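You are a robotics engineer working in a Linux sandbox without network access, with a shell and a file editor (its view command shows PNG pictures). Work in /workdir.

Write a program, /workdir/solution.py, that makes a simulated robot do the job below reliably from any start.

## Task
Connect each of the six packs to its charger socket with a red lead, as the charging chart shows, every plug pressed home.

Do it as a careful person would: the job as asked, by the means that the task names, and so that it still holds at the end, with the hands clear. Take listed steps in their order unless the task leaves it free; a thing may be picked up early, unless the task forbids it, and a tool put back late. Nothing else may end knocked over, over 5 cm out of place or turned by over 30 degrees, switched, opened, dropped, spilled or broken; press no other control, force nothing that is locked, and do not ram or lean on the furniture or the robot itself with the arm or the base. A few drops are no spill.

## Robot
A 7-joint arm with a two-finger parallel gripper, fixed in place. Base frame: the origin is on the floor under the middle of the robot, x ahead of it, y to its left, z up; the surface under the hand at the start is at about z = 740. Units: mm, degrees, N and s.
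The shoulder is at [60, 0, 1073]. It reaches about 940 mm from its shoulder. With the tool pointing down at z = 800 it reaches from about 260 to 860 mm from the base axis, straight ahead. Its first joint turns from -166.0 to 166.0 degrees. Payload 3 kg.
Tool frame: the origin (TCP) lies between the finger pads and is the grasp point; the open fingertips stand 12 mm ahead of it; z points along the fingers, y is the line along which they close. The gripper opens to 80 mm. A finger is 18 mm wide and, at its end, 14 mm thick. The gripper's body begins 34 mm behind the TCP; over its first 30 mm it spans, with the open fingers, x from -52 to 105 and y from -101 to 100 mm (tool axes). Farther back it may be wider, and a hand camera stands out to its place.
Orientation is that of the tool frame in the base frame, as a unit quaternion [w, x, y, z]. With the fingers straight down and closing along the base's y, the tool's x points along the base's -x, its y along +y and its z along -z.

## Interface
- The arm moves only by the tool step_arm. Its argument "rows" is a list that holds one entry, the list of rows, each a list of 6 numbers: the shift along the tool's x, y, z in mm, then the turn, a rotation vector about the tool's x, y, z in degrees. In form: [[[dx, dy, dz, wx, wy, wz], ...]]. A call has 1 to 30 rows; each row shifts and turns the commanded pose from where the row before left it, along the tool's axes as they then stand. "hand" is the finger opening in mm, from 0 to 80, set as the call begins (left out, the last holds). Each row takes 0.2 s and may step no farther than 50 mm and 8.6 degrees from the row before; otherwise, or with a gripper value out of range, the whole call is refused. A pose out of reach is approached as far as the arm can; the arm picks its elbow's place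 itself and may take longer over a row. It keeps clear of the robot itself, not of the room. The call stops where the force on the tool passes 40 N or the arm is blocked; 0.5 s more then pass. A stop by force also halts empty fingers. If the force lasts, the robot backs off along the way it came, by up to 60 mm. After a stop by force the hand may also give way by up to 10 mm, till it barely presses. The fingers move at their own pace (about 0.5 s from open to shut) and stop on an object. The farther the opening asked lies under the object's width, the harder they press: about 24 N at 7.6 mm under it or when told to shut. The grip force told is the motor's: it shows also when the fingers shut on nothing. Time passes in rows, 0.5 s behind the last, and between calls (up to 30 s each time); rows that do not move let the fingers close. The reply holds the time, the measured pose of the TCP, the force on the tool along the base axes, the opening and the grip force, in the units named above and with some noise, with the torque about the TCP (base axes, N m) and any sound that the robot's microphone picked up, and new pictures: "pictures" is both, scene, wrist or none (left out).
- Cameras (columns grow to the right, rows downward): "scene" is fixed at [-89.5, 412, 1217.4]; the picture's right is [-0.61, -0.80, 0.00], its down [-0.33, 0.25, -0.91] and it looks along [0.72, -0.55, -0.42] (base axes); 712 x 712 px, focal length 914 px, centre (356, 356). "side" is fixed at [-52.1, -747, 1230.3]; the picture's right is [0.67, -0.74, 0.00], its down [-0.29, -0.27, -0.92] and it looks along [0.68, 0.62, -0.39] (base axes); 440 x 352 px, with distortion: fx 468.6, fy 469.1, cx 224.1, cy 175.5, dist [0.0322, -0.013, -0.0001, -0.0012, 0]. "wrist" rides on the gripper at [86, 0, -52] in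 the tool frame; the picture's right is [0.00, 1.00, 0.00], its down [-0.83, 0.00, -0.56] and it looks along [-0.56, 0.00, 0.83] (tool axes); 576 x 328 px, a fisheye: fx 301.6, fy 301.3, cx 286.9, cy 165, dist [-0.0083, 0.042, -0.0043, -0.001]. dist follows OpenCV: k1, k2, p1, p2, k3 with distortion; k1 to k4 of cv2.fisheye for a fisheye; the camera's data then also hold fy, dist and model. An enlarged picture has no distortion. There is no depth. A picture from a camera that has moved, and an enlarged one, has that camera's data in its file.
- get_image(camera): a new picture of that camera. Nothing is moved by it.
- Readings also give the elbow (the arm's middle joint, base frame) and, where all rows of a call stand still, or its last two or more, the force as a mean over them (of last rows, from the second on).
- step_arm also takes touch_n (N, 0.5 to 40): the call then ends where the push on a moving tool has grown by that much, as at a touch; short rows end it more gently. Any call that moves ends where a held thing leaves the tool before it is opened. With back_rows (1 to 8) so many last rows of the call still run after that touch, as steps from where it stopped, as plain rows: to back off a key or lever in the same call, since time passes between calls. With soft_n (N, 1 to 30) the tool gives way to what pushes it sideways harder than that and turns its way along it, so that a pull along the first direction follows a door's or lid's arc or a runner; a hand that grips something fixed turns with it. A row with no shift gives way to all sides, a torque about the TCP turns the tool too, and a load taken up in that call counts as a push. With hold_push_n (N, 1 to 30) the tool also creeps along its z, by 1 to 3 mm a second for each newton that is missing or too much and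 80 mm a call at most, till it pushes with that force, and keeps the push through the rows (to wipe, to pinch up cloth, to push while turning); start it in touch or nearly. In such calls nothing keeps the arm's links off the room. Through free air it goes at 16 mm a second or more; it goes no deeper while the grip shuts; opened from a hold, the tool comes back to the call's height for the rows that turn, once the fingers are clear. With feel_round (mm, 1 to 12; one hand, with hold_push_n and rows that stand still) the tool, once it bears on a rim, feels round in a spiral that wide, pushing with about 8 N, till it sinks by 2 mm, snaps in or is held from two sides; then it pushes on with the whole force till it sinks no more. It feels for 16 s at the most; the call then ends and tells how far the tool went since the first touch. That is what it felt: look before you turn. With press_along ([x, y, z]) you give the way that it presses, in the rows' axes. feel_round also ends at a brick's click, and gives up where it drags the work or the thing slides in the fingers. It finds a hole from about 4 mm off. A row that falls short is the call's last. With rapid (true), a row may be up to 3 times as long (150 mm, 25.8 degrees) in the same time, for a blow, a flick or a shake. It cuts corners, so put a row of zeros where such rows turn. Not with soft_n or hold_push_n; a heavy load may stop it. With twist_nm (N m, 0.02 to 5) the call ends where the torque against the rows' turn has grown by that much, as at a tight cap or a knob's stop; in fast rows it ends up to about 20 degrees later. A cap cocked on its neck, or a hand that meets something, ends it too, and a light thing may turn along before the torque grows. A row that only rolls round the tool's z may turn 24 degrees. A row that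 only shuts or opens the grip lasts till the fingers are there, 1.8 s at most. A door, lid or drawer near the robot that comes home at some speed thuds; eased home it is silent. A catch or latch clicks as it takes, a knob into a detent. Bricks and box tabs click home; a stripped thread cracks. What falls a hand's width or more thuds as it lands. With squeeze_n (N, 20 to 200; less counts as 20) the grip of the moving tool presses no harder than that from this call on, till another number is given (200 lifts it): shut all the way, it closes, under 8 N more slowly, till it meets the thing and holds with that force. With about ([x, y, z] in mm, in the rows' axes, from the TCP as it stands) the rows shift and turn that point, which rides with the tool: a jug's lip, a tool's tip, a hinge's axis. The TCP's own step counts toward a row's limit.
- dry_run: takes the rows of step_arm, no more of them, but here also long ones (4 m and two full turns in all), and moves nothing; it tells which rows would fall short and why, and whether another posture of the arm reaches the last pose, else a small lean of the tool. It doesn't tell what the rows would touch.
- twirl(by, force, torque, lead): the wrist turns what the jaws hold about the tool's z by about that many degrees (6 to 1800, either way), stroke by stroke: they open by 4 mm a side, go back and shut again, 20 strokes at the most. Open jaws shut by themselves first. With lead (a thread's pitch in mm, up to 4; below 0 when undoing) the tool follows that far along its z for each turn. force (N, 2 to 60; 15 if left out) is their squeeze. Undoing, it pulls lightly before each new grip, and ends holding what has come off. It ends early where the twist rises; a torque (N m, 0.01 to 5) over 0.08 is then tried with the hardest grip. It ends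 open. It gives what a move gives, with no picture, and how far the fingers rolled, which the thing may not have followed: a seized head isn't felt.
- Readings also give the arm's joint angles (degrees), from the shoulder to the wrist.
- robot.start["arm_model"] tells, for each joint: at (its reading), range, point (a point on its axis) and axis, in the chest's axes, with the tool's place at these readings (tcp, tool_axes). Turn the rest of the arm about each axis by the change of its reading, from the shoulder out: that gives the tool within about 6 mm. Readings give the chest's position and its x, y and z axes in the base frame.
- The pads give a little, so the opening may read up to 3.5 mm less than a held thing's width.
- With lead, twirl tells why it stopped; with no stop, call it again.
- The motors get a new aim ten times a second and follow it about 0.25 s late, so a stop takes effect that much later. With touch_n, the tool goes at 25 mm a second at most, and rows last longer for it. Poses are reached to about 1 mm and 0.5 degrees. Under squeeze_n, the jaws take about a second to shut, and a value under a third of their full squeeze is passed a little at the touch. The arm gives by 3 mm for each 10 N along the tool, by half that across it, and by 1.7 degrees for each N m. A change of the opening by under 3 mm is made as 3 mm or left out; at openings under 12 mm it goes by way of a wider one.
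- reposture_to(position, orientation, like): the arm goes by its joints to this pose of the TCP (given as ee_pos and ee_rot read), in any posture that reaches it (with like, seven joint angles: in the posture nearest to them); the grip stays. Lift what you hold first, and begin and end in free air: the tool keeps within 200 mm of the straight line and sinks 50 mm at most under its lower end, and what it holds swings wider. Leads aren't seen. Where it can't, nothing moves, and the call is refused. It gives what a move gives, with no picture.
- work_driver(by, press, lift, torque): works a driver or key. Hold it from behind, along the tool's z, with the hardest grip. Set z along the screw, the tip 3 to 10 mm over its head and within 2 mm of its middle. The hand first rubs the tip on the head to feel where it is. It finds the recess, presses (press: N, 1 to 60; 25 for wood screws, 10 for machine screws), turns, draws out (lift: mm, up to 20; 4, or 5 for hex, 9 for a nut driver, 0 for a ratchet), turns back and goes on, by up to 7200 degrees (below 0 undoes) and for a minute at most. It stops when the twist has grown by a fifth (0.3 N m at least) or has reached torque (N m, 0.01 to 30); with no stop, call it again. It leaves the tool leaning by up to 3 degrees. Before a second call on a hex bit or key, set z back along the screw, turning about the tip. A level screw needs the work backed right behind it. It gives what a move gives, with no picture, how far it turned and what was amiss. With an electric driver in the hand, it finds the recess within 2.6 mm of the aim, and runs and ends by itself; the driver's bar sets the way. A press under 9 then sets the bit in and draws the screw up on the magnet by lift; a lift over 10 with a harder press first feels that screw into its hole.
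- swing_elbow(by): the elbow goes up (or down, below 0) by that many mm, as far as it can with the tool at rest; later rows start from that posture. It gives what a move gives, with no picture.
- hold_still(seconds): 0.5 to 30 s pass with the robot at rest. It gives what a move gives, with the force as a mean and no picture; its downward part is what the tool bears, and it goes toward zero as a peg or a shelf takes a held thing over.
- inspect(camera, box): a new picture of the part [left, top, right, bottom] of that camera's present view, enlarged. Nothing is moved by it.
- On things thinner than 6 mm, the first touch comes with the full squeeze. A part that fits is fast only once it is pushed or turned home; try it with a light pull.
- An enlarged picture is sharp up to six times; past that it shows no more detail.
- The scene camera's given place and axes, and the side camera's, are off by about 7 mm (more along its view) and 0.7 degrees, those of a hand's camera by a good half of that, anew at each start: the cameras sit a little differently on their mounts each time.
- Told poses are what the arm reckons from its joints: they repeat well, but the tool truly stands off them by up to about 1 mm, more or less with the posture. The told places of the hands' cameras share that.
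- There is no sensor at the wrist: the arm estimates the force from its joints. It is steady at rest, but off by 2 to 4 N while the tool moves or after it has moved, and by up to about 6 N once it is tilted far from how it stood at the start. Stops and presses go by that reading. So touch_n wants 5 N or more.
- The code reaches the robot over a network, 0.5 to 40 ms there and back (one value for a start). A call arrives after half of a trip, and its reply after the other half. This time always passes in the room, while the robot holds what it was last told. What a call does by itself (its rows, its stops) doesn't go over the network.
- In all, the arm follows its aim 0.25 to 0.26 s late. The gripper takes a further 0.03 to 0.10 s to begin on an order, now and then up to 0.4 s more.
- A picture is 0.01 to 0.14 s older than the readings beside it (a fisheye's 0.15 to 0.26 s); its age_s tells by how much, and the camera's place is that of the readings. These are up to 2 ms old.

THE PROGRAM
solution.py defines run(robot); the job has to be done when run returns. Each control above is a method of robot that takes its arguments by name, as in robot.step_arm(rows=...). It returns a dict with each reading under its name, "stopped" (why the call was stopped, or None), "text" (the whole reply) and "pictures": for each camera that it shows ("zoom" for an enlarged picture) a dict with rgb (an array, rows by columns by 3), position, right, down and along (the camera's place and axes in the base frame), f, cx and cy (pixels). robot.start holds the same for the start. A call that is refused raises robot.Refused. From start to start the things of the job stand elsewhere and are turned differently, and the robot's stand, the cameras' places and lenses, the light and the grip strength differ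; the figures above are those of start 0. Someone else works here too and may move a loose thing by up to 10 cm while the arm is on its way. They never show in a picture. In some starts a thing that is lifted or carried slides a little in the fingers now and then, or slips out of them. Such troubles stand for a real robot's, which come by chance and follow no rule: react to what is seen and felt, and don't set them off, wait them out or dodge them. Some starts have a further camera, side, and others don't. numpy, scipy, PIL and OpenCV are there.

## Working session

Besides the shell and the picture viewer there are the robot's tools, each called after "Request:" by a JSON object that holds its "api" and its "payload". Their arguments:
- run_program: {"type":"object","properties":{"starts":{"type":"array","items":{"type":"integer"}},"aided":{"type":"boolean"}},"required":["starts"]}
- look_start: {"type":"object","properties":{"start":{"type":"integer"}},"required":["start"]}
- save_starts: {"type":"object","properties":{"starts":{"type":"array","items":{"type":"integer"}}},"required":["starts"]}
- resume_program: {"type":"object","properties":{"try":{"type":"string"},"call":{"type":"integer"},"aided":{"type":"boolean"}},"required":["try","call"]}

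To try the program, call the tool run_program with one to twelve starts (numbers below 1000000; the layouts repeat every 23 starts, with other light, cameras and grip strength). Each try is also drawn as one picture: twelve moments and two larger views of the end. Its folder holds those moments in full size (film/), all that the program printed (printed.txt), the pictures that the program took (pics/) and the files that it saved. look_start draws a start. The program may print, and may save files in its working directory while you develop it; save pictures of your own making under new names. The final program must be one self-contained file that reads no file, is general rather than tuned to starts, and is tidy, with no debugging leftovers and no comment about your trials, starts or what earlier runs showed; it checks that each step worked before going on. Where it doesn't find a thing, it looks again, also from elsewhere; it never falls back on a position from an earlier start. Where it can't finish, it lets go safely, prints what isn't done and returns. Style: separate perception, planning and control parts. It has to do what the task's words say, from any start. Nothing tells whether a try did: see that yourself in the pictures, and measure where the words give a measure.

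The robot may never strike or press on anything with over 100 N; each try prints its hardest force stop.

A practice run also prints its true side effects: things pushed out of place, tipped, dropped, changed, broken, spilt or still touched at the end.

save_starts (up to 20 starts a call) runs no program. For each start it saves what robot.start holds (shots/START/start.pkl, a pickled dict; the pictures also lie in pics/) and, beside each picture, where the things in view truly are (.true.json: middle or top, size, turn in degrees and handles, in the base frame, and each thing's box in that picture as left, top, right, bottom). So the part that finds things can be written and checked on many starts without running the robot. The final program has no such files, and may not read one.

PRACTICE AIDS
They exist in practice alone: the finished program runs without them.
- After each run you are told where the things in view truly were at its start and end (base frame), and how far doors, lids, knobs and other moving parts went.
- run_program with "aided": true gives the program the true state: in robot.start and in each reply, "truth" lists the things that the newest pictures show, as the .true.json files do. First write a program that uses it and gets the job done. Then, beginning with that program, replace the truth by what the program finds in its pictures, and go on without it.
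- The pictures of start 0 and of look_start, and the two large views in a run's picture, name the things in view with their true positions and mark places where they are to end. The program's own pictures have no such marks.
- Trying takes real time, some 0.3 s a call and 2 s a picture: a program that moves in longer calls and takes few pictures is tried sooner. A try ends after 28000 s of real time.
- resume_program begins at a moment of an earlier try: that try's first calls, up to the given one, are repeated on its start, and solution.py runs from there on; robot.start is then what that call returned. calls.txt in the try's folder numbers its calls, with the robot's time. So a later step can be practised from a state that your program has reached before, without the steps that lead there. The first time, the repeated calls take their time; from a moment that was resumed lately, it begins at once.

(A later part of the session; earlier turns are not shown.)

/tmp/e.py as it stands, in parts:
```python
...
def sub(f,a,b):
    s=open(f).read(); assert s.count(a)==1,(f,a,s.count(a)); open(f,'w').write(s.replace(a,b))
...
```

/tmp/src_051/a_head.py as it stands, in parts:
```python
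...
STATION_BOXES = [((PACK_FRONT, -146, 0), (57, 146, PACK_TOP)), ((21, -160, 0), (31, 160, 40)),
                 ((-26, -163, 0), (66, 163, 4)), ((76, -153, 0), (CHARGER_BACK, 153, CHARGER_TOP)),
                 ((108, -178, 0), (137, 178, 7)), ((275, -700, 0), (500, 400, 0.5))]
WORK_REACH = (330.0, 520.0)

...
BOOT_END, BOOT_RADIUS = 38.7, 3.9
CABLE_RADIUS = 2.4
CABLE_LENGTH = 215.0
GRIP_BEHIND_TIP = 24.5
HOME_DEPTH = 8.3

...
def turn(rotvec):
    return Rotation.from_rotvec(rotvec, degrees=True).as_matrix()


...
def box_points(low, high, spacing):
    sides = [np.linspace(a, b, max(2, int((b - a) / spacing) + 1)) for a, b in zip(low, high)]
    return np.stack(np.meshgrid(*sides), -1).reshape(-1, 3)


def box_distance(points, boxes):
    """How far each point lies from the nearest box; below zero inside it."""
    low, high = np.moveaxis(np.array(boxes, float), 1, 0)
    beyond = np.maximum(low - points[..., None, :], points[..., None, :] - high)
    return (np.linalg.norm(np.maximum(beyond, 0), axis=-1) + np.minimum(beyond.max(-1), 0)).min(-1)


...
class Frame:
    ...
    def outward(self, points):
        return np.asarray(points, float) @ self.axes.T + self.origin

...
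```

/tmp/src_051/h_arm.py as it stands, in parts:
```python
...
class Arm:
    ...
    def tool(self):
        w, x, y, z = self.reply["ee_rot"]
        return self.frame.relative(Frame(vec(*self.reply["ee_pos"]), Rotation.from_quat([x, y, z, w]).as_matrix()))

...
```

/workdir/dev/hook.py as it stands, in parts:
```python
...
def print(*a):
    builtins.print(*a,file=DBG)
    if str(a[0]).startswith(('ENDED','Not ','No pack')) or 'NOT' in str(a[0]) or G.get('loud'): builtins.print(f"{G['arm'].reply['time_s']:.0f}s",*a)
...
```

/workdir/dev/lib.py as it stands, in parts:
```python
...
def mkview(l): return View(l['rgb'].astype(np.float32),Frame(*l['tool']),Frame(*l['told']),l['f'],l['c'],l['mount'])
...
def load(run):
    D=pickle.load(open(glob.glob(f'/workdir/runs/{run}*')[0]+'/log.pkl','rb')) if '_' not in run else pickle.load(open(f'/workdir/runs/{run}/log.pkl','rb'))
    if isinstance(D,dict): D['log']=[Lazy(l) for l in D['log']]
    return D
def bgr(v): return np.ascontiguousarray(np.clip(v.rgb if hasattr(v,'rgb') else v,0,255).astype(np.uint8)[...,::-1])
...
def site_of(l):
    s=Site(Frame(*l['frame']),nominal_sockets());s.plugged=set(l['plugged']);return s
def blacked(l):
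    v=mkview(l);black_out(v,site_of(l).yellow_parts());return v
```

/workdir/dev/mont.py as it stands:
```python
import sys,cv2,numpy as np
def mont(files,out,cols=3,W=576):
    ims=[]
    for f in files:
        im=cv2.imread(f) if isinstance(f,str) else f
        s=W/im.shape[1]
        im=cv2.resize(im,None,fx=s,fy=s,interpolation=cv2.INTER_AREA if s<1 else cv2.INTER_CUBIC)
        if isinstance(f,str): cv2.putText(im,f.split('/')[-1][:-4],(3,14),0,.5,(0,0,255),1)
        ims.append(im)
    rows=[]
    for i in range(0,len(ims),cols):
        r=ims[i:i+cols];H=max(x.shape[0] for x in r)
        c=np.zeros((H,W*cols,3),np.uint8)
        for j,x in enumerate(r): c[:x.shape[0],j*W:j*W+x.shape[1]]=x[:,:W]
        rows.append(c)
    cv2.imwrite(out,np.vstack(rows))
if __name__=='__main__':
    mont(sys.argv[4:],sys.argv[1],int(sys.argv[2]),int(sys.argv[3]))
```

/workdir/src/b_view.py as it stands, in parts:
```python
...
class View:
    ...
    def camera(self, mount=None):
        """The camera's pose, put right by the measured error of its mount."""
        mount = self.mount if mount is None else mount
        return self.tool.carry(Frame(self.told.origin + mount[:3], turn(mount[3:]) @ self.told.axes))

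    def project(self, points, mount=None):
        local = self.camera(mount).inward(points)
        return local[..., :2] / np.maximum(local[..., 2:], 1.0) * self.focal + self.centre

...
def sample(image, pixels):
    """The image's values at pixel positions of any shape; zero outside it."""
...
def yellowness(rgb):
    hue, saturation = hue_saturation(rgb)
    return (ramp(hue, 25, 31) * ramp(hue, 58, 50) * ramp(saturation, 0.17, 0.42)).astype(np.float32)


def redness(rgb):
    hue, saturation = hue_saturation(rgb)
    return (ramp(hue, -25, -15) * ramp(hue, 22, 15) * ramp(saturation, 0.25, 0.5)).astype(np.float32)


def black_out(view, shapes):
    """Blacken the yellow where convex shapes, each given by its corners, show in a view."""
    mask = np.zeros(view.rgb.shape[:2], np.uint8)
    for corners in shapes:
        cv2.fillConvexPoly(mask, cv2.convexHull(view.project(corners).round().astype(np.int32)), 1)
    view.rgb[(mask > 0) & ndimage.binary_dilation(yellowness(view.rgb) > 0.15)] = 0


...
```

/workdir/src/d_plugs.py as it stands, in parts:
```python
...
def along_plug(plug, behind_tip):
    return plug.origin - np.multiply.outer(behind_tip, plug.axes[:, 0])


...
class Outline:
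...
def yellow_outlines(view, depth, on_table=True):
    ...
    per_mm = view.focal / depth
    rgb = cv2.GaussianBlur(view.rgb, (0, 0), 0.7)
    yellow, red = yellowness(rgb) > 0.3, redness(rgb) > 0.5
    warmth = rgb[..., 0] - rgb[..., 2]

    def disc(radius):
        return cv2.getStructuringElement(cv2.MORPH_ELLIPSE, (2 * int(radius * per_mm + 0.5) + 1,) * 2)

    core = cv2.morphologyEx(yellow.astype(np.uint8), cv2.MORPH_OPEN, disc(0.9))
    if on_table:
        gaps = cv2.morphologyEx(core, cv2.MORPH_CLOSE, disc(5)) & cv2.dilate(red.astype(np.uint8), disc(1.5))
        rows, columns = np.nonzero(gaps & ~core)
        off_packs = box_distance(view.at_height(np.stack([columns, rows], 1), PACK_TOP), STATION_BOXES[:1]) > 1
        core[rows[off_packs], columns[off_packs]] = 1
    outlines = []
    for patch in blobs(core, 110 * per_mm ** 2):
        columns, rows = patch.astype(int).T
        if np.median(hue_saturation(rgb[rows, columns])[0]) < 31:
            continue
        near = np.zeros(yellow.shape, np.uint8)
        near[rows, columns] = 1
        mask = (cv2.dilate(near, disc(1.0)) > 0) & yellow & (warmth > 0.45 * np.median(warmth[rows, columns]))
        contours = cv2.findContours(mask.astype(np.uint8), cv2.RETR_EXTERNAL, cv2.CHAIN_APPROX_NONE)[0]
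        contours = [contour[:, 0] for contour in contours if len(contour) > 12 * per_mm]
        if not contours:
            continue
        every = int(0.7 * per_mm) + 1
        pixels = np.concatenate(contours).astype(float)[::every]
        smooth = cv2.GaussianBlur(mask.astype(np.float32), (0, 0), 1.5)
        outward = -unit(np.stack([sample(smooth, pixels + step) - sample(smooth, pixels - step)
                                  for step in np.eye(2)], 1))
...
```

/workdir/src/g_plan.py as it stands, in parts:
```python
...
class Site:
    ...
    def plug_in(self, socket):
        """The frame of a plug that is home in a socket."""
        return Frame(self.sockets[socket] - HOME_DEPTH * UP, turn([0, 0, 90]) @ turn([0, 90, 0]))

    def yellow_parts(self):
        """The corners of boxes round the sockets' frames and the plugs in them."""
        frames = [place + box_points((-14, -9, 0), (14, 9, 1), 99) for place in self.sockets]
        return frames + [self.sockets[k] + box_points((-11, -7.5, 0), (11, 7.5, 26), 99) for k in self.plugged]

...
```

View /workdir/v/a.png

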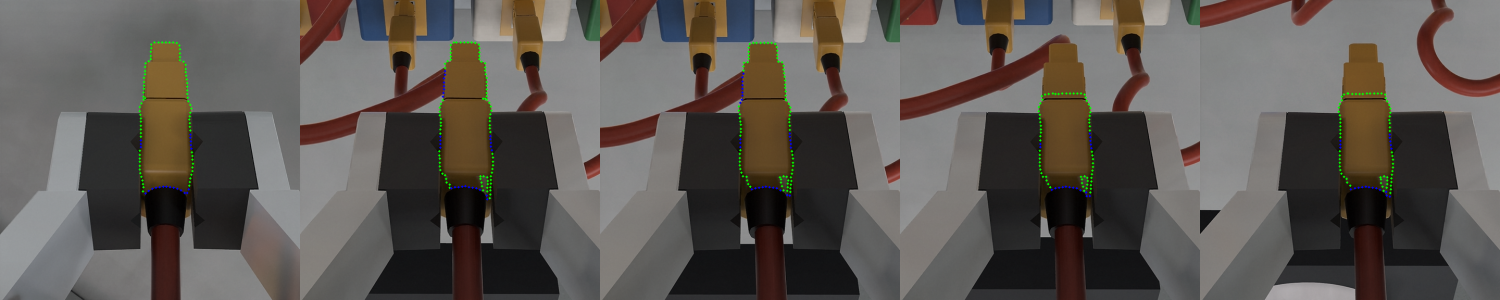

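```bash
cd /workdir; python3 - <<'E'
exec(open('dev/e.py').read())
sub('src/d_plugs.py','''    core = cv2.morphologyEx(yellow.astype(np.uint8), cv2.MORPH_OPEN, disc(0.9))
''','''    def seamless(mask):
        return cv2.morphologyEx(mask.astype(np.uint8), cv2.MORPH_CLOSE, disc(0.3))

    core = cv2.morphologyEx(seamless(yellow), cv2.MORPH_OPEN, disc(0.9))
''')
sub('src/d_plugs.py','''        mask = (cv2.dilate(near, disc(1.0)) > 0) & yellow & (warmth > 0.45 * np.median(warmth[rows, columns]))
        contours = cv2.findContours(mask.astype(np.uint8), cv2.RETR_EXTERNAL, cv2.CHAIN_APPROX_NONE)[0]''','''        mask = seamless((cv2.dilate(near, disc(1.0)) > 0) & yellow & (warmth > 0.45 * np.median(warmth[rows, columns])))
        contours = cv2.findContours(mask, cv2.RETR_EXTERNAL, cv2.CHAIN_APPROX_NONE)[0]''')
open('src/f_cables.py','a').write('''

class Cables:
    """Where in space the cables run, by what several views agree on."""

    def __init__(self, views):
        self.views = views
        self.maps = [self._map(view) for view in views]

    @staticmethod
    def _map(view):
        """For each pixel: 1 on a cable, -1 off it, and 0 where the fingers or a broad red thing may hide one."""
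        per_mm = view.focal / view.camera().origin[2]
        red = redness(cv2.GaussianBlur(view.rgb, (0, 0), 0.7))
        unknown = cv2.morphologyEx((red > 0.5).astype(np.uint8), cv2.MORPH_OPEN, np.ones((int(14 * per_mm),) * 2))
        for side in (-1, 1):
            finger = view.project(view.tool.outward(box_points((-11, 38 * side, -34), (11, 58 * side, 13), 99)))
            cv2.fillConvexPoly(unknown, cv2.convexHull(finger.round().astype(np.int32)), 1)
        return cv2.GaussianBlur(np.where(unknown, 0, 2 * red - 1).astype(np.float32), (0, 0), 0.9 * per_mm)

    def at(self, points):
        """How surely a cable passes through each of the points, from -1 to 1."""
        votes = [sample(votes, view.project(points)) * ~hidden_by_station(view, points)
                 for view, votes in zip(self.views, self.maps)]
        return np.mean(votes, 0)

    def follow(self, plug):
        """Points, a stride apart, along the cable from a plug's boot to the other one; None if it gets lost."""
        bends = [(0, 0)] + [(bend, about) for bend in (11, 22, 34) for about in range(0, 360, 40)]
        turns = np.array([turn([about, 0, 0]) @ turn([0, 0, bend]) @ turn([-about, 0, 0]) for bend, about in bends])
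        stiffness = np.array([(bend / 55) ** 2 for bend, _ in bends])
        paths, axes, scores = along_plug(plug, BOOT_END)[None, None], plug.axes[None], np.zeros(1)
        for _ in range(round(CABLE_LENGTH / STRIDE)):
            bent = axes[:, None] @ turns
            ends = paths[:, None, -1] - STRIDE * bent[..., 0]
            buried = (ends[..., 2] < 0) | (box_distance(ends, SOLID_BOXES) < 0)
            worth = (scores[:, None] + self.at(ends) - stiffness - 3 * buried).ravel()
            order = np.argsort(-worth)
            cells = np.round(np.c_[ends.reshape(-1, 3) / 2.5, bent[..., 0].reshape(-1, 3) * 2])[order]
            kept = order[np.sort(np.unique(cells, axis=0, return_index=True)[1])[:400]]
            paths = np.concatenate([paths[kept // len(bends)], ends.reshape(-1, 1, 3)[kept]], 1)
            axes, scores = bent.reshape(-1, 3, 3)[kept], worth[kept]
        return paths[0], scores[0]


def hidden_by_station(view, points):
    """Whether the packs or the charger stand between the camera and each of the points."""
    low, high = np.moveaxis(np.array(SOLID_BOXES, float), 1, 0)
    starts = points[..., None, :]
    rays = view.camera().origin - starts + 1e-9
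    near, far = np.sort([(low - starts) / rays, (high - starts) / rays], 0)
    return (np.maximum(near.max(-1), 0) < far.min(-1)).any(-1)
''')
sub('src/a_head.py','WORK_REACH =','SOLID_BOXES = [STATION_BOXES[0], STATION_BOXES[3]]\nWORK_REACH =')
sub('src/a_head.py','CABLE_LENGTH = 215.0\n','CABLE_LENGTH = 215.0\nSTRIDE = 5.0\n')
E
cat > /tmp/tr1.py <<'E'
exec(open('/workdir/dev/lib.py').read())
import time
ims=[]
def drawpath(v,P,c):
    return [(v.project(P)*16).astype(np.int32)]
for run in ('053_start73','053_start76','053_start86'):
    L=[l for l in load(run)['log'] if l['tag']=='check_plugs'][-6:]
    V=[mkview(l) for l in L];C=Cables(V);s=site_of(L[0])
    im=[bgr(v) for v in V]
    for k,c in enumerate((8,6,10,7,11,9)):
        t=time.time();P,sc=C.follow(s.plug_in(k))
        goal=along_plug(s.plug_in(c),BOOT_END);d=np.linalg.norm(P-goal,axis=1)
        print(run,k,round(sc,1),'nearest at',d.argmin()*STRIDE,round(d.min(),1),'min vote',C.at(P[1:d.argmin()]).min().round(2),round(time.time()-t,1))
        for v,i in zip(V,im): cv2.polylines(i,drawpath(v,P,0),False,(0,255,0),2,cv2.LINE_AA,4)
    ims+=im[2:4]
mont(ims,'/workdir/v/a.png',6,260)
E
python3 /tmp/tr1.py
```

```text
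053_start73 0 24.8 nearest at 195.0 15.1 min vote 0.47 2.2
053_start73 1 18.9 nearest at 215.0 7.7 min vote 0.43 2.3
053_start73 2 36.9 nearest at 100.0 89.6 min vote 0.93 2.4
053_start73 3 38.1 nearest at 170.0 27.0 min vote 0.94 2.4
053_start73 4 28.3 nearest at 125.0 56.3 min vote 0.6 2.3
053_start73 5 25.6 nearest at 190.0 13.0 min vote 0.45 2.3
053_start76 0 25.0 nearest at 215.0 4.8 min vote 0.44 2.2
053_start76 1 26.6 nearest at 150.0 53.2 min vote 0.37 2.3
053_start76 2 36.9 nearest at 175.0 26.2 min vote 0.74 2.2
053_start76 3 37.3 nearest at 110.0 82.6 min vote 0.93 2.2
053_start76 4 21.8 nearest at 150.0 64.1 min vote 0.34 2.2
053_start76 5 24.4 nearest at 215.0 1.1 min vote 0.46 2.2
053_start86 0 23.9 nearest at 200.0 21.9 min vote 0.33 2.2
053_start86 1 22.4 nearest at 155.0 45.7 min vote 0.45 2.2
053_start86 2 35.1 nearest at 200.0 21.8 min vote 0.57 2.2
053_start86 3 36.0 nearest at 215.0 15.9 min vote 0.4 2.2
053_start86 4 21.3 nearest at 215.0 2.6 min vote 0.47 2.2
053_start86 5 24.0 nearest at 185.0 22.1 min vote 0.38 2.3
```

View /workdir/v/a.png

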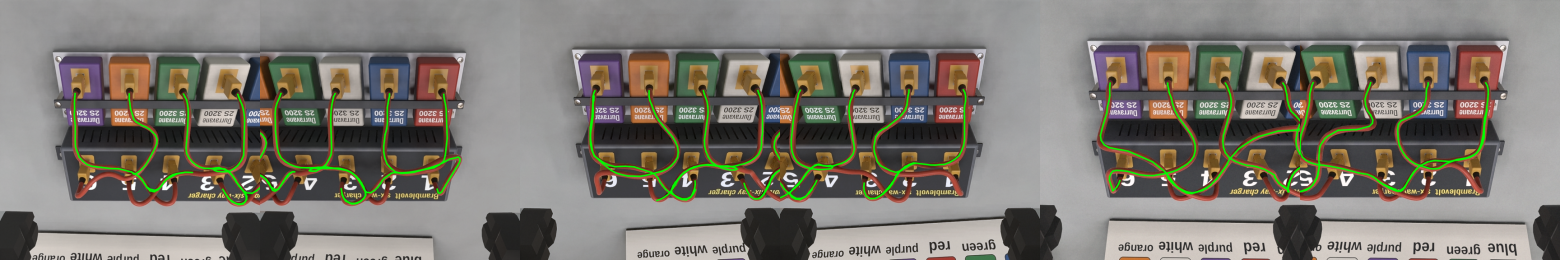

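```bash
cd /workdir; python3 - <<'E'
s=open('src/f_cables.py').read()
s=s[:s.index('class Cables:')]
s+='''def hidden_by_station(view, points):
    """Whether the packs or the charger stand between the camera and each of the points."""
    low, high = np.moveaxis(np.array(SOLID_BOXES, float), 1, 0)
    starts = points[..., None, :]
    rays = view.camera().origin - starts + 1e-9
    first, second = (low - starts) / rays, (high - starts) / rays
    return (np.maximum(np.minimum(first, second).max(-1), 0) < np.maximum(first, second).min(-1)).any(-1)


def colour_votes(view):
    """Three layers: red, yellow, and what tells anything, being neither the fingers nor a broad red thing."""
    per_mm = view.focal / view.camera().origin[2]
    rgb = cv2.GaussianBlur(view.rgb, (0, 0), 0.7)
    red = redness(rgb)
    covered = cv2.morphologyEx((red > 0.5).astype(np.uint8), cv2.MORPH_OPEN, np.ones((int(16 * per_mm),) * 2))
    for side in (-1, 1):
        finger = view.project(view.tool.outward(box_points((-11, 38 * side, -34), (11, 58 * side, 13), 99)))
        cv2.fillConvexPoly(covered, cv2.convexHull(finger.round().astype(np.int32)), 1)
    layers = np.dstack([red, yellowness(rgb), np.ones_like(red)]) * (1 - covered[..., None])
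    return cv2.GaussianBlur(layers, (0, 0), 0.9 * per_mm)


class Cables:
    """Where in space the cables run, by what several views agree on."""

    def __init__(self, views):
        self.views = views
        self.layers = [colour_votes(view) for view in views]

    def shares(self, points):
        """For each point the shares of the views that show it red, and yellow."""
        votes = sum(sample(layers, view.project(points)) * ~hidden_by_station(view, points)[..., None]
                    for view, layers in zip(self.views, self.layers))
        doubt = np.maximum(2.5 - votes[..., 2], 0)
        return ((votes[..., k] + doubt / 2) / (votes[..., 2] + doubt) for k in (0, 1))

    def follow(self, plug):
        """Points, a stride apart, along the cable from a plug's boot to that of a plug which shows yellow, or None."""
        bends = [(0, 0)] + [(bend, about) for bend in (10, 21, 34) for about in range(0, 360, 45)]
        turns = np.array([turn([about, 0, 0]) @ turn([0, 0, bend]) @ turn([-about, 0, 0]) for bend, about in bends])
        stiffness = np.array([(bend / 60) ** 2 for bend, _ in bends])
        paths, axes, scores = along_plug(plug, BOOT_END)[None, None], plug.axes[None], np.zeros(1)
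        endings = []
        for length in np.arange(STRIDE, CABLE_LENGTH + 16, STRIDE):
            bent = axes[:, None] @ turns
            ends = paths[:, None, -1] - STRIDE * bent[..., 0]
            buried = (ends[..., 2] < 0) | (box_distance(ends, SOLID_BOXES) < 0)
            red, _ = self.shares(ends)
            worth = (scores[:, None] + 2 * (red - 1) - stiffness - 3 * buried).ravel()
            kept = best_of_each(np.c_[ends.reshape(-1, 3) / 2.5, bent[..., 0].reshape(-1, 3) * 2], np.argsort(-worth), 1)
            kept = best_of_each(ends.reshape(-1, 3) / 12, kept, 25)[:300]
            paths = np.concatenate([paths[kept // len(bends)], ends.reshape(-1, 1, 3)[kept]], 1)
            axes, scores = bent.reshape(-1, 3, 3)[kept], worth[kept]
            if length >= CABLE_LENGTH - 15:
                _, yellow = self.shares(paths[:, None, -1] - np.arange(10, 30, 4)[:, None] * axes[:, None, :, 0])
                final = scores + 12 * yellow.mean(1)
                endings.append((final.max(), yellow.mean(1)[np.argmax(final)], paths[np.argmax(final)]))
        return max(endings, key=lambda ending: ending[0])


def best_of_each(cells, order, most):
    """Of indices in order of merit, those that are among the first few in their cell."""
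    keys = np.round(cells[order]) @ 512.0 ** np.arange(cells.shape[1])
    grouped = np.argsort(keys, kind="stable")
    ranks = np.arange(len(keys)) - np.searchsorted(keys[grouped], keys[grouped])
    return order[np.sort(grouped[ranks < most])]
'''
open('src/f_cables.py','w').write(s)
E
cat > /tmp/tr1.py <<'E'
exec(open('/workdir/dev/lib.py').read())
import time
ims=[]
for run in ('053_start73','053_start76','053_start86','053_start81'):
    L=[l for l in load(run)['log'] if l['tag']=='check_plugs'][-6:]
    s=site_of(L[0]);im=[bgr(mkview(l)) for l in L];out=''
    for k,c in enumerate((8,6,10,7,11,9)):
        s.plugged=set(range(12))-{c};V=[mkview(l) for l in L]
        for v in V: black_out(v,[p for i,p in enumerate(s.yellow_parts()) if i!=c])
        C=Cables(V)
        t=time.time();sc,y,P=C.follow(s.plug_in(k))
        goal=along_plug(s.plug_in(c),BOOT_END);d=np.linalg.norm(P-goal,axis=1)
        out+=f" | {sc:.1f} y{y:.2f} L{(len(P)-1)*5} d{d[-1]:.0f}"
        for v,i in zip(V,im): cv2.polylines(i,[(v.project(P)*16).astype(np.int32)],False,(0,255,0),2,cv2.LINE_AA,4)
    print(run,out,round(time.time()-t,1))
    ims+=im[2:4]
mont(ims,'/workdir/v/a.png',4,300)
E
python3 /tmp/tr1.py
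```

```text
053_start73  | 5.8 y0.75 L215 d3 | 7.9 y0.95 L225 d3 | 5.7 y0.83 L200 d18 | 6.5 y0.88 L220 d2 | 7.3 y0.98 L215 d2 | 5.0 y0.75 L215 d0 0.8
053_start76  | 6.0 y0.81 L220 d2 | 8.1 y0.96 L220 d2 | 7.2 y0.97 L225 d5 | 4.8 y0.70 L215 d3 | 5.9 y0.79 L220 d3 | 6.7 y0.82 L215 d2 0.9
053_start86  | 6.0 y0.87 L220 d2 | 7.7 y0.99 L220 d3 | 6.6 y0.86 L225 d3 | 4.8 y0.67 L215 d4 | 6.3 y0.83 L220 d1 | 7.5 y0.90 L210 d5 0.9
053_start81  | 4.1 y0.71 L220 d0 | 6.8 y0.95 L215 d2 | 4.8 y0.75 L220 d2 | 7.1 y0.85 L215 d3 | 7.4 y0.92 L220 d3 | 6.9 y0.81 L215 d4 0.8
```

```bash
cd /workdir; sed -i 's/^CABLE_LENGTH = 215.0/CABLE_LENGTH = 218.0/' src/a_head.py; sed -i 's/np.arange(STRIDE, CABLE_LENGTH + 16, STRIDE)/np.arange(STRIDE, CABLE_LENGTH + 10, STRIDE)/; s/if length >= CABLE_LENGTH - 15:/if length > CABLE_LENGTH - 10:/' src/f_cables.py; cat > /tmp/tr2.py <<'E'
exec(open('/workdir/dev/lib.py').read())
ims=[]
for run,a,b,k in (('053_start84',126,148,2),('053_start77',900,925,3),('053_start80',1565,1584,5)):
    L=[l for l in load(run)['log'] if l['tag']=='find_free_end' and a<=l['t']<=b]
    s=site_of(L[0]);V=[blacked(l) for l in L]
    for sel in ((0,1,2,3,4,5),(0,1,5),(0,1,3,5)):
        C=Cables([V[i] for i in sel]);sc,y,P=C.follow(s.plug_in(k))
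        print(run,sel,f"{sc:.1f} y{y:.2f} L{(len(P)-1)*5}",P[-1],P[20])
        if len(sel)==4:
            for i in sel:
                im=bgr(V[i]);cv2.polylines(im,[(V[i].project(P)*16).astype(np.int32)],False,(0,255,0),1,cv2.LINE_AA,4);ims.append(im)
mont(ims,'/workdir/v/a.png',4,330)
E
python3 /tmp/tr2.py
```

```text
053_start84 (0, 1, 2, 3, 4, 5) 7.9 y0.97 L215 [-24.59 143.64  32.74] [ 4.85 83.34 84.57]
053_start84 (0, 1, 5) 7.5 y1.00 L210 [-24.47 144.18  31.77] [ 4.15 83.46 85.36]
053_start84 (0, 1, 3, 5) 8.2 y0.99 L215 [-24.15 142.5   34.19] [ 5.15 83.41 84.26]
053_start77 (0, 1, 2, 3, 4, 5) 6.8 y0.90 L210 [  63.61 -143.8    20.77] [ 41.71 -89.05  59.38]
053_start77 (0, 1, 5) 2.5 y0.50 L210 [  71.38 -151.15    9.86] [ 41.29 -94.24  61.29]
053_start77 (0, 1, 3, 5) 4.3 y0.67 L210 [  64.22 -145.62   19.01] [ 42.19 -87.4   57.34]
053_start80 (0, 1, 2, 3, 4, 5) -7.3 y0.59 L210 [-88.48   7.81  11.07] [-42.97 -53.67  63.72]
053_start80 (0, 1, 5) -7.1 y0.55 L210 [-87.54   5.05   0.14] [-46.26 -52.58  61.2 ]
053_start80 (0, 1, 3, 5) -7.8 y0.54 L210 [-89.98   7.71  11.09] [-41.82 -54.99  65.07]
```

View /workdir/v/a.png

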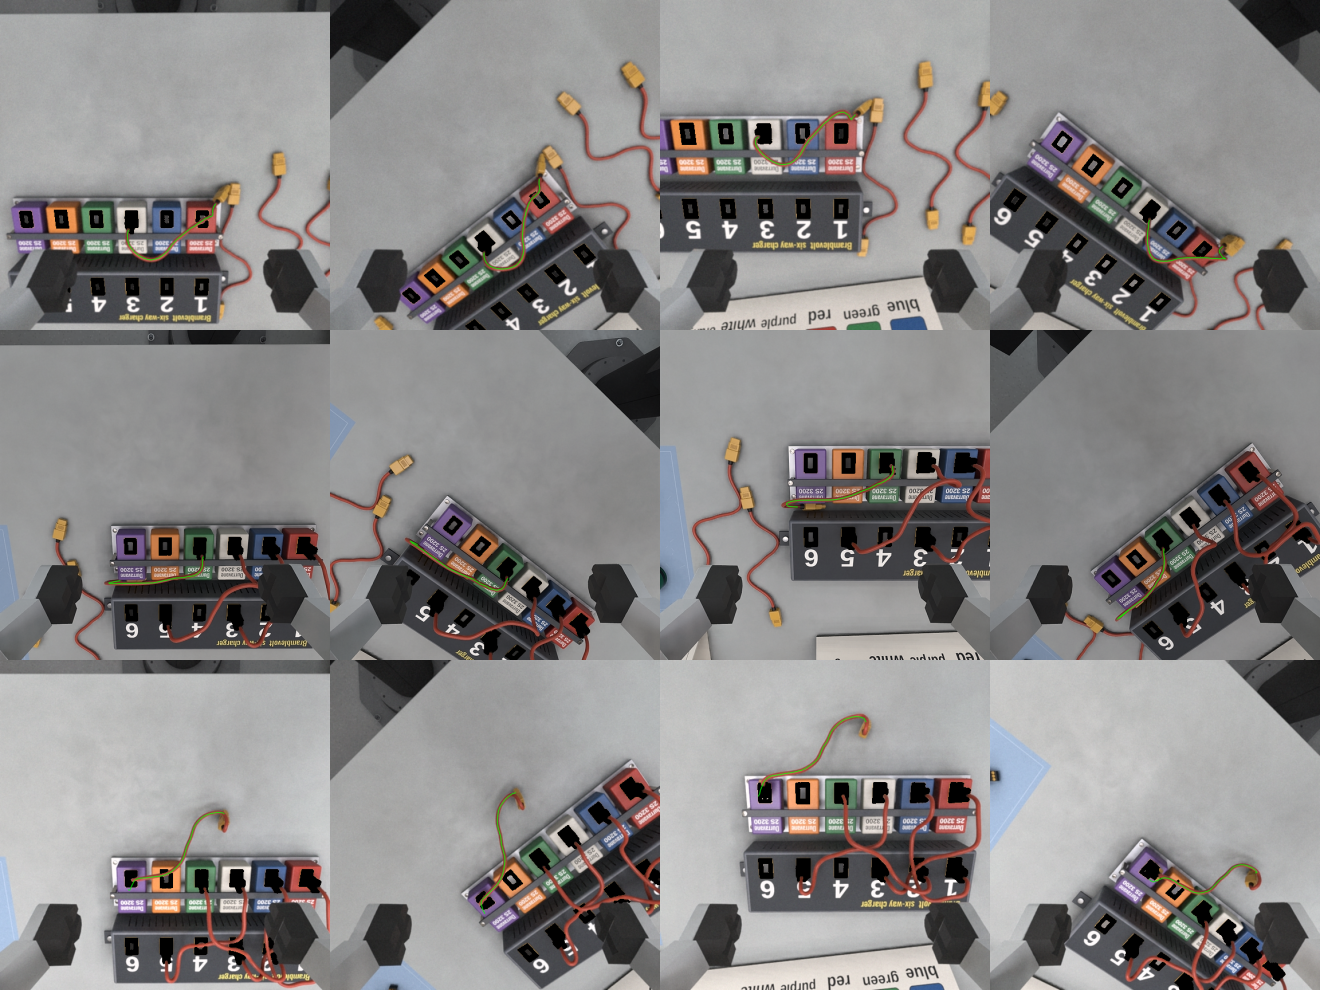

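```bash
cd /workdir; wc -l src/*; cat src/a_head.py; cat src/j_job.py
```

```text
  158 src/a_head.py
   98 src/b_view.py
  103 src/c_station.py
  317 src/d_plugs.py
   50 src/e_chart.py
  168 src/f_cables.py
  330 src/g_plan.py
  129 src/h_arm.py
  328 src/i_skills.py
  154 src/j_job.py
 1835 total
"""Connect six battery packs to their charger sockets, as the charging chart shows.

The plugs lie flat and the sockets face up.  So each plug is gripped across its
width, swivelled upright in the fingers against the front of a pack, measured in
the hand and pressed into its socket.

Lengths are in mm and angles in degrees.  After the survey everything is told in
the station frame: origin on the table under the middle of the row of pack
sockets, x towards the charger, y to the left, z up.  A tool pose is a position,
a heading (the way the tool's x, and so its camera, points) and a tilt (by which
the fingers point towards the heading).
"""
import itertools
from collections import Counter
from dataclasses import dataclass, replace

import cv2
import numpy as np
from scipy import ndimage
from scipy.optimize import least_squares, linear_sum_assignment
from scipy.spatial.transform import Rotation

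# ---------------------------------------------------------------------------
# Shapes of the things and of the hand
# ---------------------------------------------------------------------------

TABLE_GUESS = 740.0
PITCH = 50.0
ROW_GAP = 97.3
PACK_TOP = 33.0
CHARGER_TOP = 51.0
PACK_FRONT = -17.0
CHARGER_BACK = 165.0
SOCKET_RIM = (16.1, 8.8)
# Lowest and highest corners of the packs, their strap, their plate, the charger, its feet and the chart.
STATION_BOXES = [((PACK_FRONT, -146, 0), (57, 146, PACK_TOP)), ((21, -160, 0), (31, 160, 40)),
                 ((-26, -163, 0), (66, 163, 4)), ((76, -153, 0), (CHARGER_BACK, 153, CHARGER_TOP)),
                 ((108, -178, 0), (137, 178, 7)), ((275, -700, 0), (500, 400, 0.5))]
SOLID_BOXES = [STATION_BOXES[0], STATION_BOXES[3]]
WORK_REACH = (330.0, 520.0)

# A plug's frame has its origin at the tip, x out of the nose and y across the width.
# Its parts: from x, to x, width, thickness, chamfer of the +y side, radius of the edges.
PLUG_PARTS = ((-9.0, 0.0, 13.6, 6.6, 1.4, 1.0),
              (-19.0, -7.1, 15.7, 7.4, 1.9, 0.0),
              (-32.2, -16.5, 16.8, 9.6, 0.0, 1.2))
PLUG_LENGTH, PLUG_WIDTH, PLUG_THICKNESS = 32.2, 17.0, 10.0
BOOT_END, BOOT_RADIUS = 38.7, 3.9
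CABLE_RADIUS = 2.4
CABLE_LENGTH = 218.0
STRIDE = 5.0
GRIP_BEHIND_TIP = 24.5
HOME_DEPTH = 8.3

CAMERA_AT = np.array([86.0, 0.0, -52.0])
CAMERA_ALONG = np.array([-0.562, 0.0, 0.827])
SHOULDER = np.array([60.0, 0.0, 1073.0])
TRAVEL_HEIGHT = 175.0
LAY_OUT_X = -135.0
STEEPEST_TILT = 46.0
GIVE = 0.35  # mm by which the arm gives for each newton
MOST_STEPS = 40
UP = np.array([0.0, 0.0, 1.0])


class Trouble(Exception):
    """A step did not work."""


# ---------------------------------------------------------------------------
# Geometry
# ---------------------------------------------------------------------------

def vec(*values):
    return np.array(values, float)


def unit(v):
    return v / (np.linalg.norm(v, axis=-1, keepdims=True) + 1e-12)


def turn(rotvec):
    return Rotation.from_rotvec(rotvec, degrees=True).as_matrix()


def towards(heading):
    return vec(np.cos(np.radians(heading)), np.sin(np.radians(heading)), 0)


def heading_of(v):
    return float(np.degrees(np.arctan2(v[1], v[0])))


def nearest_turn(angle, to):
    """The angle, give or take whole turns, that lies nearest to another."""
    return angle + 360 * round((to - angle) / 360)


def box_points(low, high, spacing):
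    sides = [np.linspace(a, b, max(2, int((b - a) / spacing) + 1)) for a, b in zip(low, high)]
    return np.stack(np.meshgrid(*sides), -1).reshape(-1, 3)


def box_distance(points, boxes):
    """How far each point lies from the nearest box; below zero inside it."""
    low, high = np.moveaxis(np.array(boxes, float), 1, 0)
    beyond = np.maximum(low - points[..., None, :], points[..., None, :] - high)
    return (np.linalg.norm(np.maximum(beyond, 0), axis=-1) + np.minimum(beyond.max(-1), 0)).min(-1)


def tool_axes(heading, tilt=0.0, lean=0.0):
    return Rotation.from_euler("ZYX", [heading, -tilt, 180 + lean], degrees=True).as_matrix()


def pose_at(place, heading, tilt=0.0, lean=0.0):
    return vec(*place, heading, tilt, lean)


def raised(pose, by):
    return pose + vec(0, 0, by, 0, 0, 0)


def at_level(pose, z):
    return raised(pose, z - pose[2])


@dataclass
class Frame:
    """A place and three axes (the columns of a matrix)."""
    origin: np.ndarray
    axes: np.ndarray

    def outward(self, points):
        return np.asarray(points, float) @ self.axes.T + self.origin

    def inward(self, points):
        return (np.asarray(points, float) - self.origin) @ self.axes

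    def carry(self, inner):
        return Frame(self.outward(inner.origin), self.axes @ inner.axes)

    def relative(self, outer):
        return Frame(self.inward(outer.origin), self.axes.T @ outer.axes)


def level_frame(x, y, z, heading):
    return Frame(vec(x, y, z), turn([0, 0, heading]))


def tool_frame(pose):
    return Frame(pose[:3], tool_axes(*pose[3:]))


def nominal_sockets():
    """The six pack sockets and the six charger sockets, each row from the left."""
    return np.array([[x, (2.5 - k) * PITCH, z]
                     for x, z in ((0, PACK_TOP), (ROW_GAP, CHARGER_TOP)) for k in range(6)])



# ---------------------------------------------------------------------------
# The job
# ---------------------------------------------------------------------------

def move_lead(arm, site, view, grasp, heading=270):
    """Lay out a loose lead, by about this grasp.  A plug is first measured closely."""
    if grasp.plug is not None:
        rough, grasp = grasp, best_grasp(site, carrying_grasps(measure_plug(arm, site, grasp.plug)), view)
        if grasp is None:
            site.tried.append(rough.pose)
            return
    pick(arm, site, grasp)
    lay_out(arm, heading)


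def fetch_lead(arm, site, side):
    """Bring a loose lead, best from this side of the station, to the free part of the table or a step nearer to it."""
    for x, y in ((50, 260), (50, -260), (-110, 320), (-110, -320), (170, 200), (170, -200), (60, 400), (60, -400)):
        view = look_at(arm, site, vec(x, y * side, 0), 370, 328)
        grasp = best_hold(site, view, loose_plugs(view), lambda place: True)
        if grasp is not None:
            return move_lead(arm, site, view, grasp)
        sweep = best_rake(site, view)
        if sweep is not None:
            return rake(arm, *sweep)
    raise Trouble("no loose lead is found")


def take_loose_lead(arm, site, side):
    """Grip a lead, best one for this side, by a plug that points the way the hand will face at the pack.

    Returns the grasp and that heading."""
    for swerve, tilt in ((0, 30), (0, 30), (25, 20), (-25, 20), (0, 10), (0, 30)):
        rest(arm)
        view = look_at(arm, site, vec(-110, 0, 0), 370, 440, 180 + swerve, tilt)
        plugs = loose_plugs(view)
        plug, heading = best_end(site, view, plugs, side)
        if plug is not None and lies_ready(plug, heading):
            grasps = steep_grasps(measure_plug(arm, site, plug))
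            grasp = best_grasp(site, [grasp for grasp in grasps if grasp.width == PLUG_WIDTH])
            if grasp is not None:
                pick(arm, site, grasp)
                return grasp, heading
        grasp = plug and best_grasp(site, carrying_grasps(plug), view) or best_hold(site, view, plugs, in_front)
        if grasp is None:
            fetch_lead(arm, site, side)
        else:
            move_lead(arm, site, view, grasp, heading or 270)
    raise Trouble("no lead could be laid out")


def find_free_end(arm, site, pack):
    """The free plug of the lead that is plugged into a pack."""
    anchor, side = site.sockets[pack], site.trailing[pack]
    for x, y, heading in ((-70, 50, 0), (-70, 80, -40), (-70, -50, 0), (50, 80, 0), (50, -40, 0), (-50, -30, 40)):
        view = look_at(arm, site, vec(x, anchor[1] + side * y, 20), 340, 328, 180 + side * heading, 20)
        plugs = [plug for plug in loose_plugs(view) if np.linalg.norm(plug.origin - anchor) < 250]
        odds = [cable_between(view, site.plug_in(pack), plug) - 3 * pitch_of(plug) + 150 * site.misled(plug)
                for plug in plugs]
        if np.isfinite(odds).any():
            return measure_plug(arm, site, plugs[int(np.argmin(odds))])
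    raise Trouble("the free end of a lead is not to be seen")


def begin_lead(arm, site, chart):
    """Plug a loose lead into one of the free packs."""
    packs = set(range(6)) - site.plugged
    grasp, heading = take_loose_lead(arm, site, side_of(next_pack(chart, packs)))
    plug_into_pack(arm, site, arm.tool.relative(grasp.plug), next_pack(chart, packs, trailing_side(heading)), heading)


def finish_lead(arm, site, pack, socket):
    """Plug a lead's free end into the charger or, where it can't be gripped for that, draw it to the front."""
    rest(arm)
    anchor, plug = site.sockets[pack], find_free_end(arm, site, pack)
    outward = heading_of(plug.axes[:, 0] + 0.5 * unit(plug.origin - anchor))
    steep = best_grasp(site, steep_grasps(plug, outward))
    grasp = steep or best_grasp(site, carrying_grasps(plug) + neck_grasps(plug))
    if grasp is None:
        raise Trouble("the hand has no room at the free end of a lead")
    pick(arm, site, grasp)
    held, place = arm.tool.relative(plug), grasp.pose
    if steep is None or place[0] > PACK_FRONT:
        heading = 135 if place[3] < 180 else 225
        place = pose_at(free_spot(site, anchor + 155 * towards(heading), heading), heading)
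        over = orbit(anchor, arm.pose, place) if plug.origin[0] > PACK_FRONT else [at_level(place, 60)]
        arm.go(at_level(arm.pose, max(arm.pose[2] + 10, over[0][2] - 20)), *over, step=12, swing=6)
    if steep is None:
        return set_down(arm, pose_at((*place[:2], grasp.pose[2] - lowest_point(plug)), place[3], *grasp.pose[4:]))
    return plug_into_charger(arm, site, held, place, pack, socket)


def advance(arm, site, chart, attempts):
    """Finish the lead that is half done, or begin the next.  A lead that can't be finished is taken out again."""
    pack = next((pack for pack, socket in enumerate(chart) if (pack in site.plugged) != (socket in site.plugged)), None)
    if pack is None:
        return begin_lead(arm, site, chart)
    attempts[pack] += 1
    if pack in site.plugged and attempts[pack] % 7:
        return finish_lead(arm, site, pack, chart[pack])
    unplug(arm, site, pack if pack in site.plugged else chart[pack])
    return lay_out(arm, 270)


def secure_plugs(arm, site, presses):
    """Look at the plugs, and press home one that is not.  Returns whether nothing is left to be done."""
    arm.sounds.clear()
    site.unseated = check_plugs(arm, site)
    for socket, seat in site.unseated.items():
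        if seat is not None and presses[socket] < 3:
            presses[socket] += 1
            reseat(arm, site, socket, seat)
            return False
    return len(site.plugged) == 12


def connect_all(arm, site, chart):
    """Join the packs to their sockets.  The plugs are checked at the end, and when one is heard to pop out."""
    attempts, presses = Counter(), Counter()
    for _ in range(MOST_STEPS):
        try:
            if len(site.plugged) < 12 and "pop" not in arm.sounds:
                advance(arm, site, chart, attempts)
            elif secure_plugs(arm, site, presses):
                return
        except Trouble as trouble:
            print(f"Not yet: {trouble}.")
            free_the_hand(arm)


def report(site, chart):
    for pack, socket in enumerate(chart):
        if not {pack, socket} <= site.plugged:
            state = "NOT connected"
        elif {pack, socket} & set(site.unseated):
            state = "connected, but a plug is NOT seen to be home"
        else:
            state = "connected"
        print(f"Pack {pack + 1} from the left, charger socket {socket - 5}: {state}.")


def run(robot):
    arm = Arm(robot)
    try:
        site = find_site(arm)
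        chart = read_chart(arm, site)
    except Trouble as trouble:
        print(f"No pack is connected: {trouble}.")
        return
    connect_all(arm, site, chart)
    rest(arm)
    report(site, chart)
```

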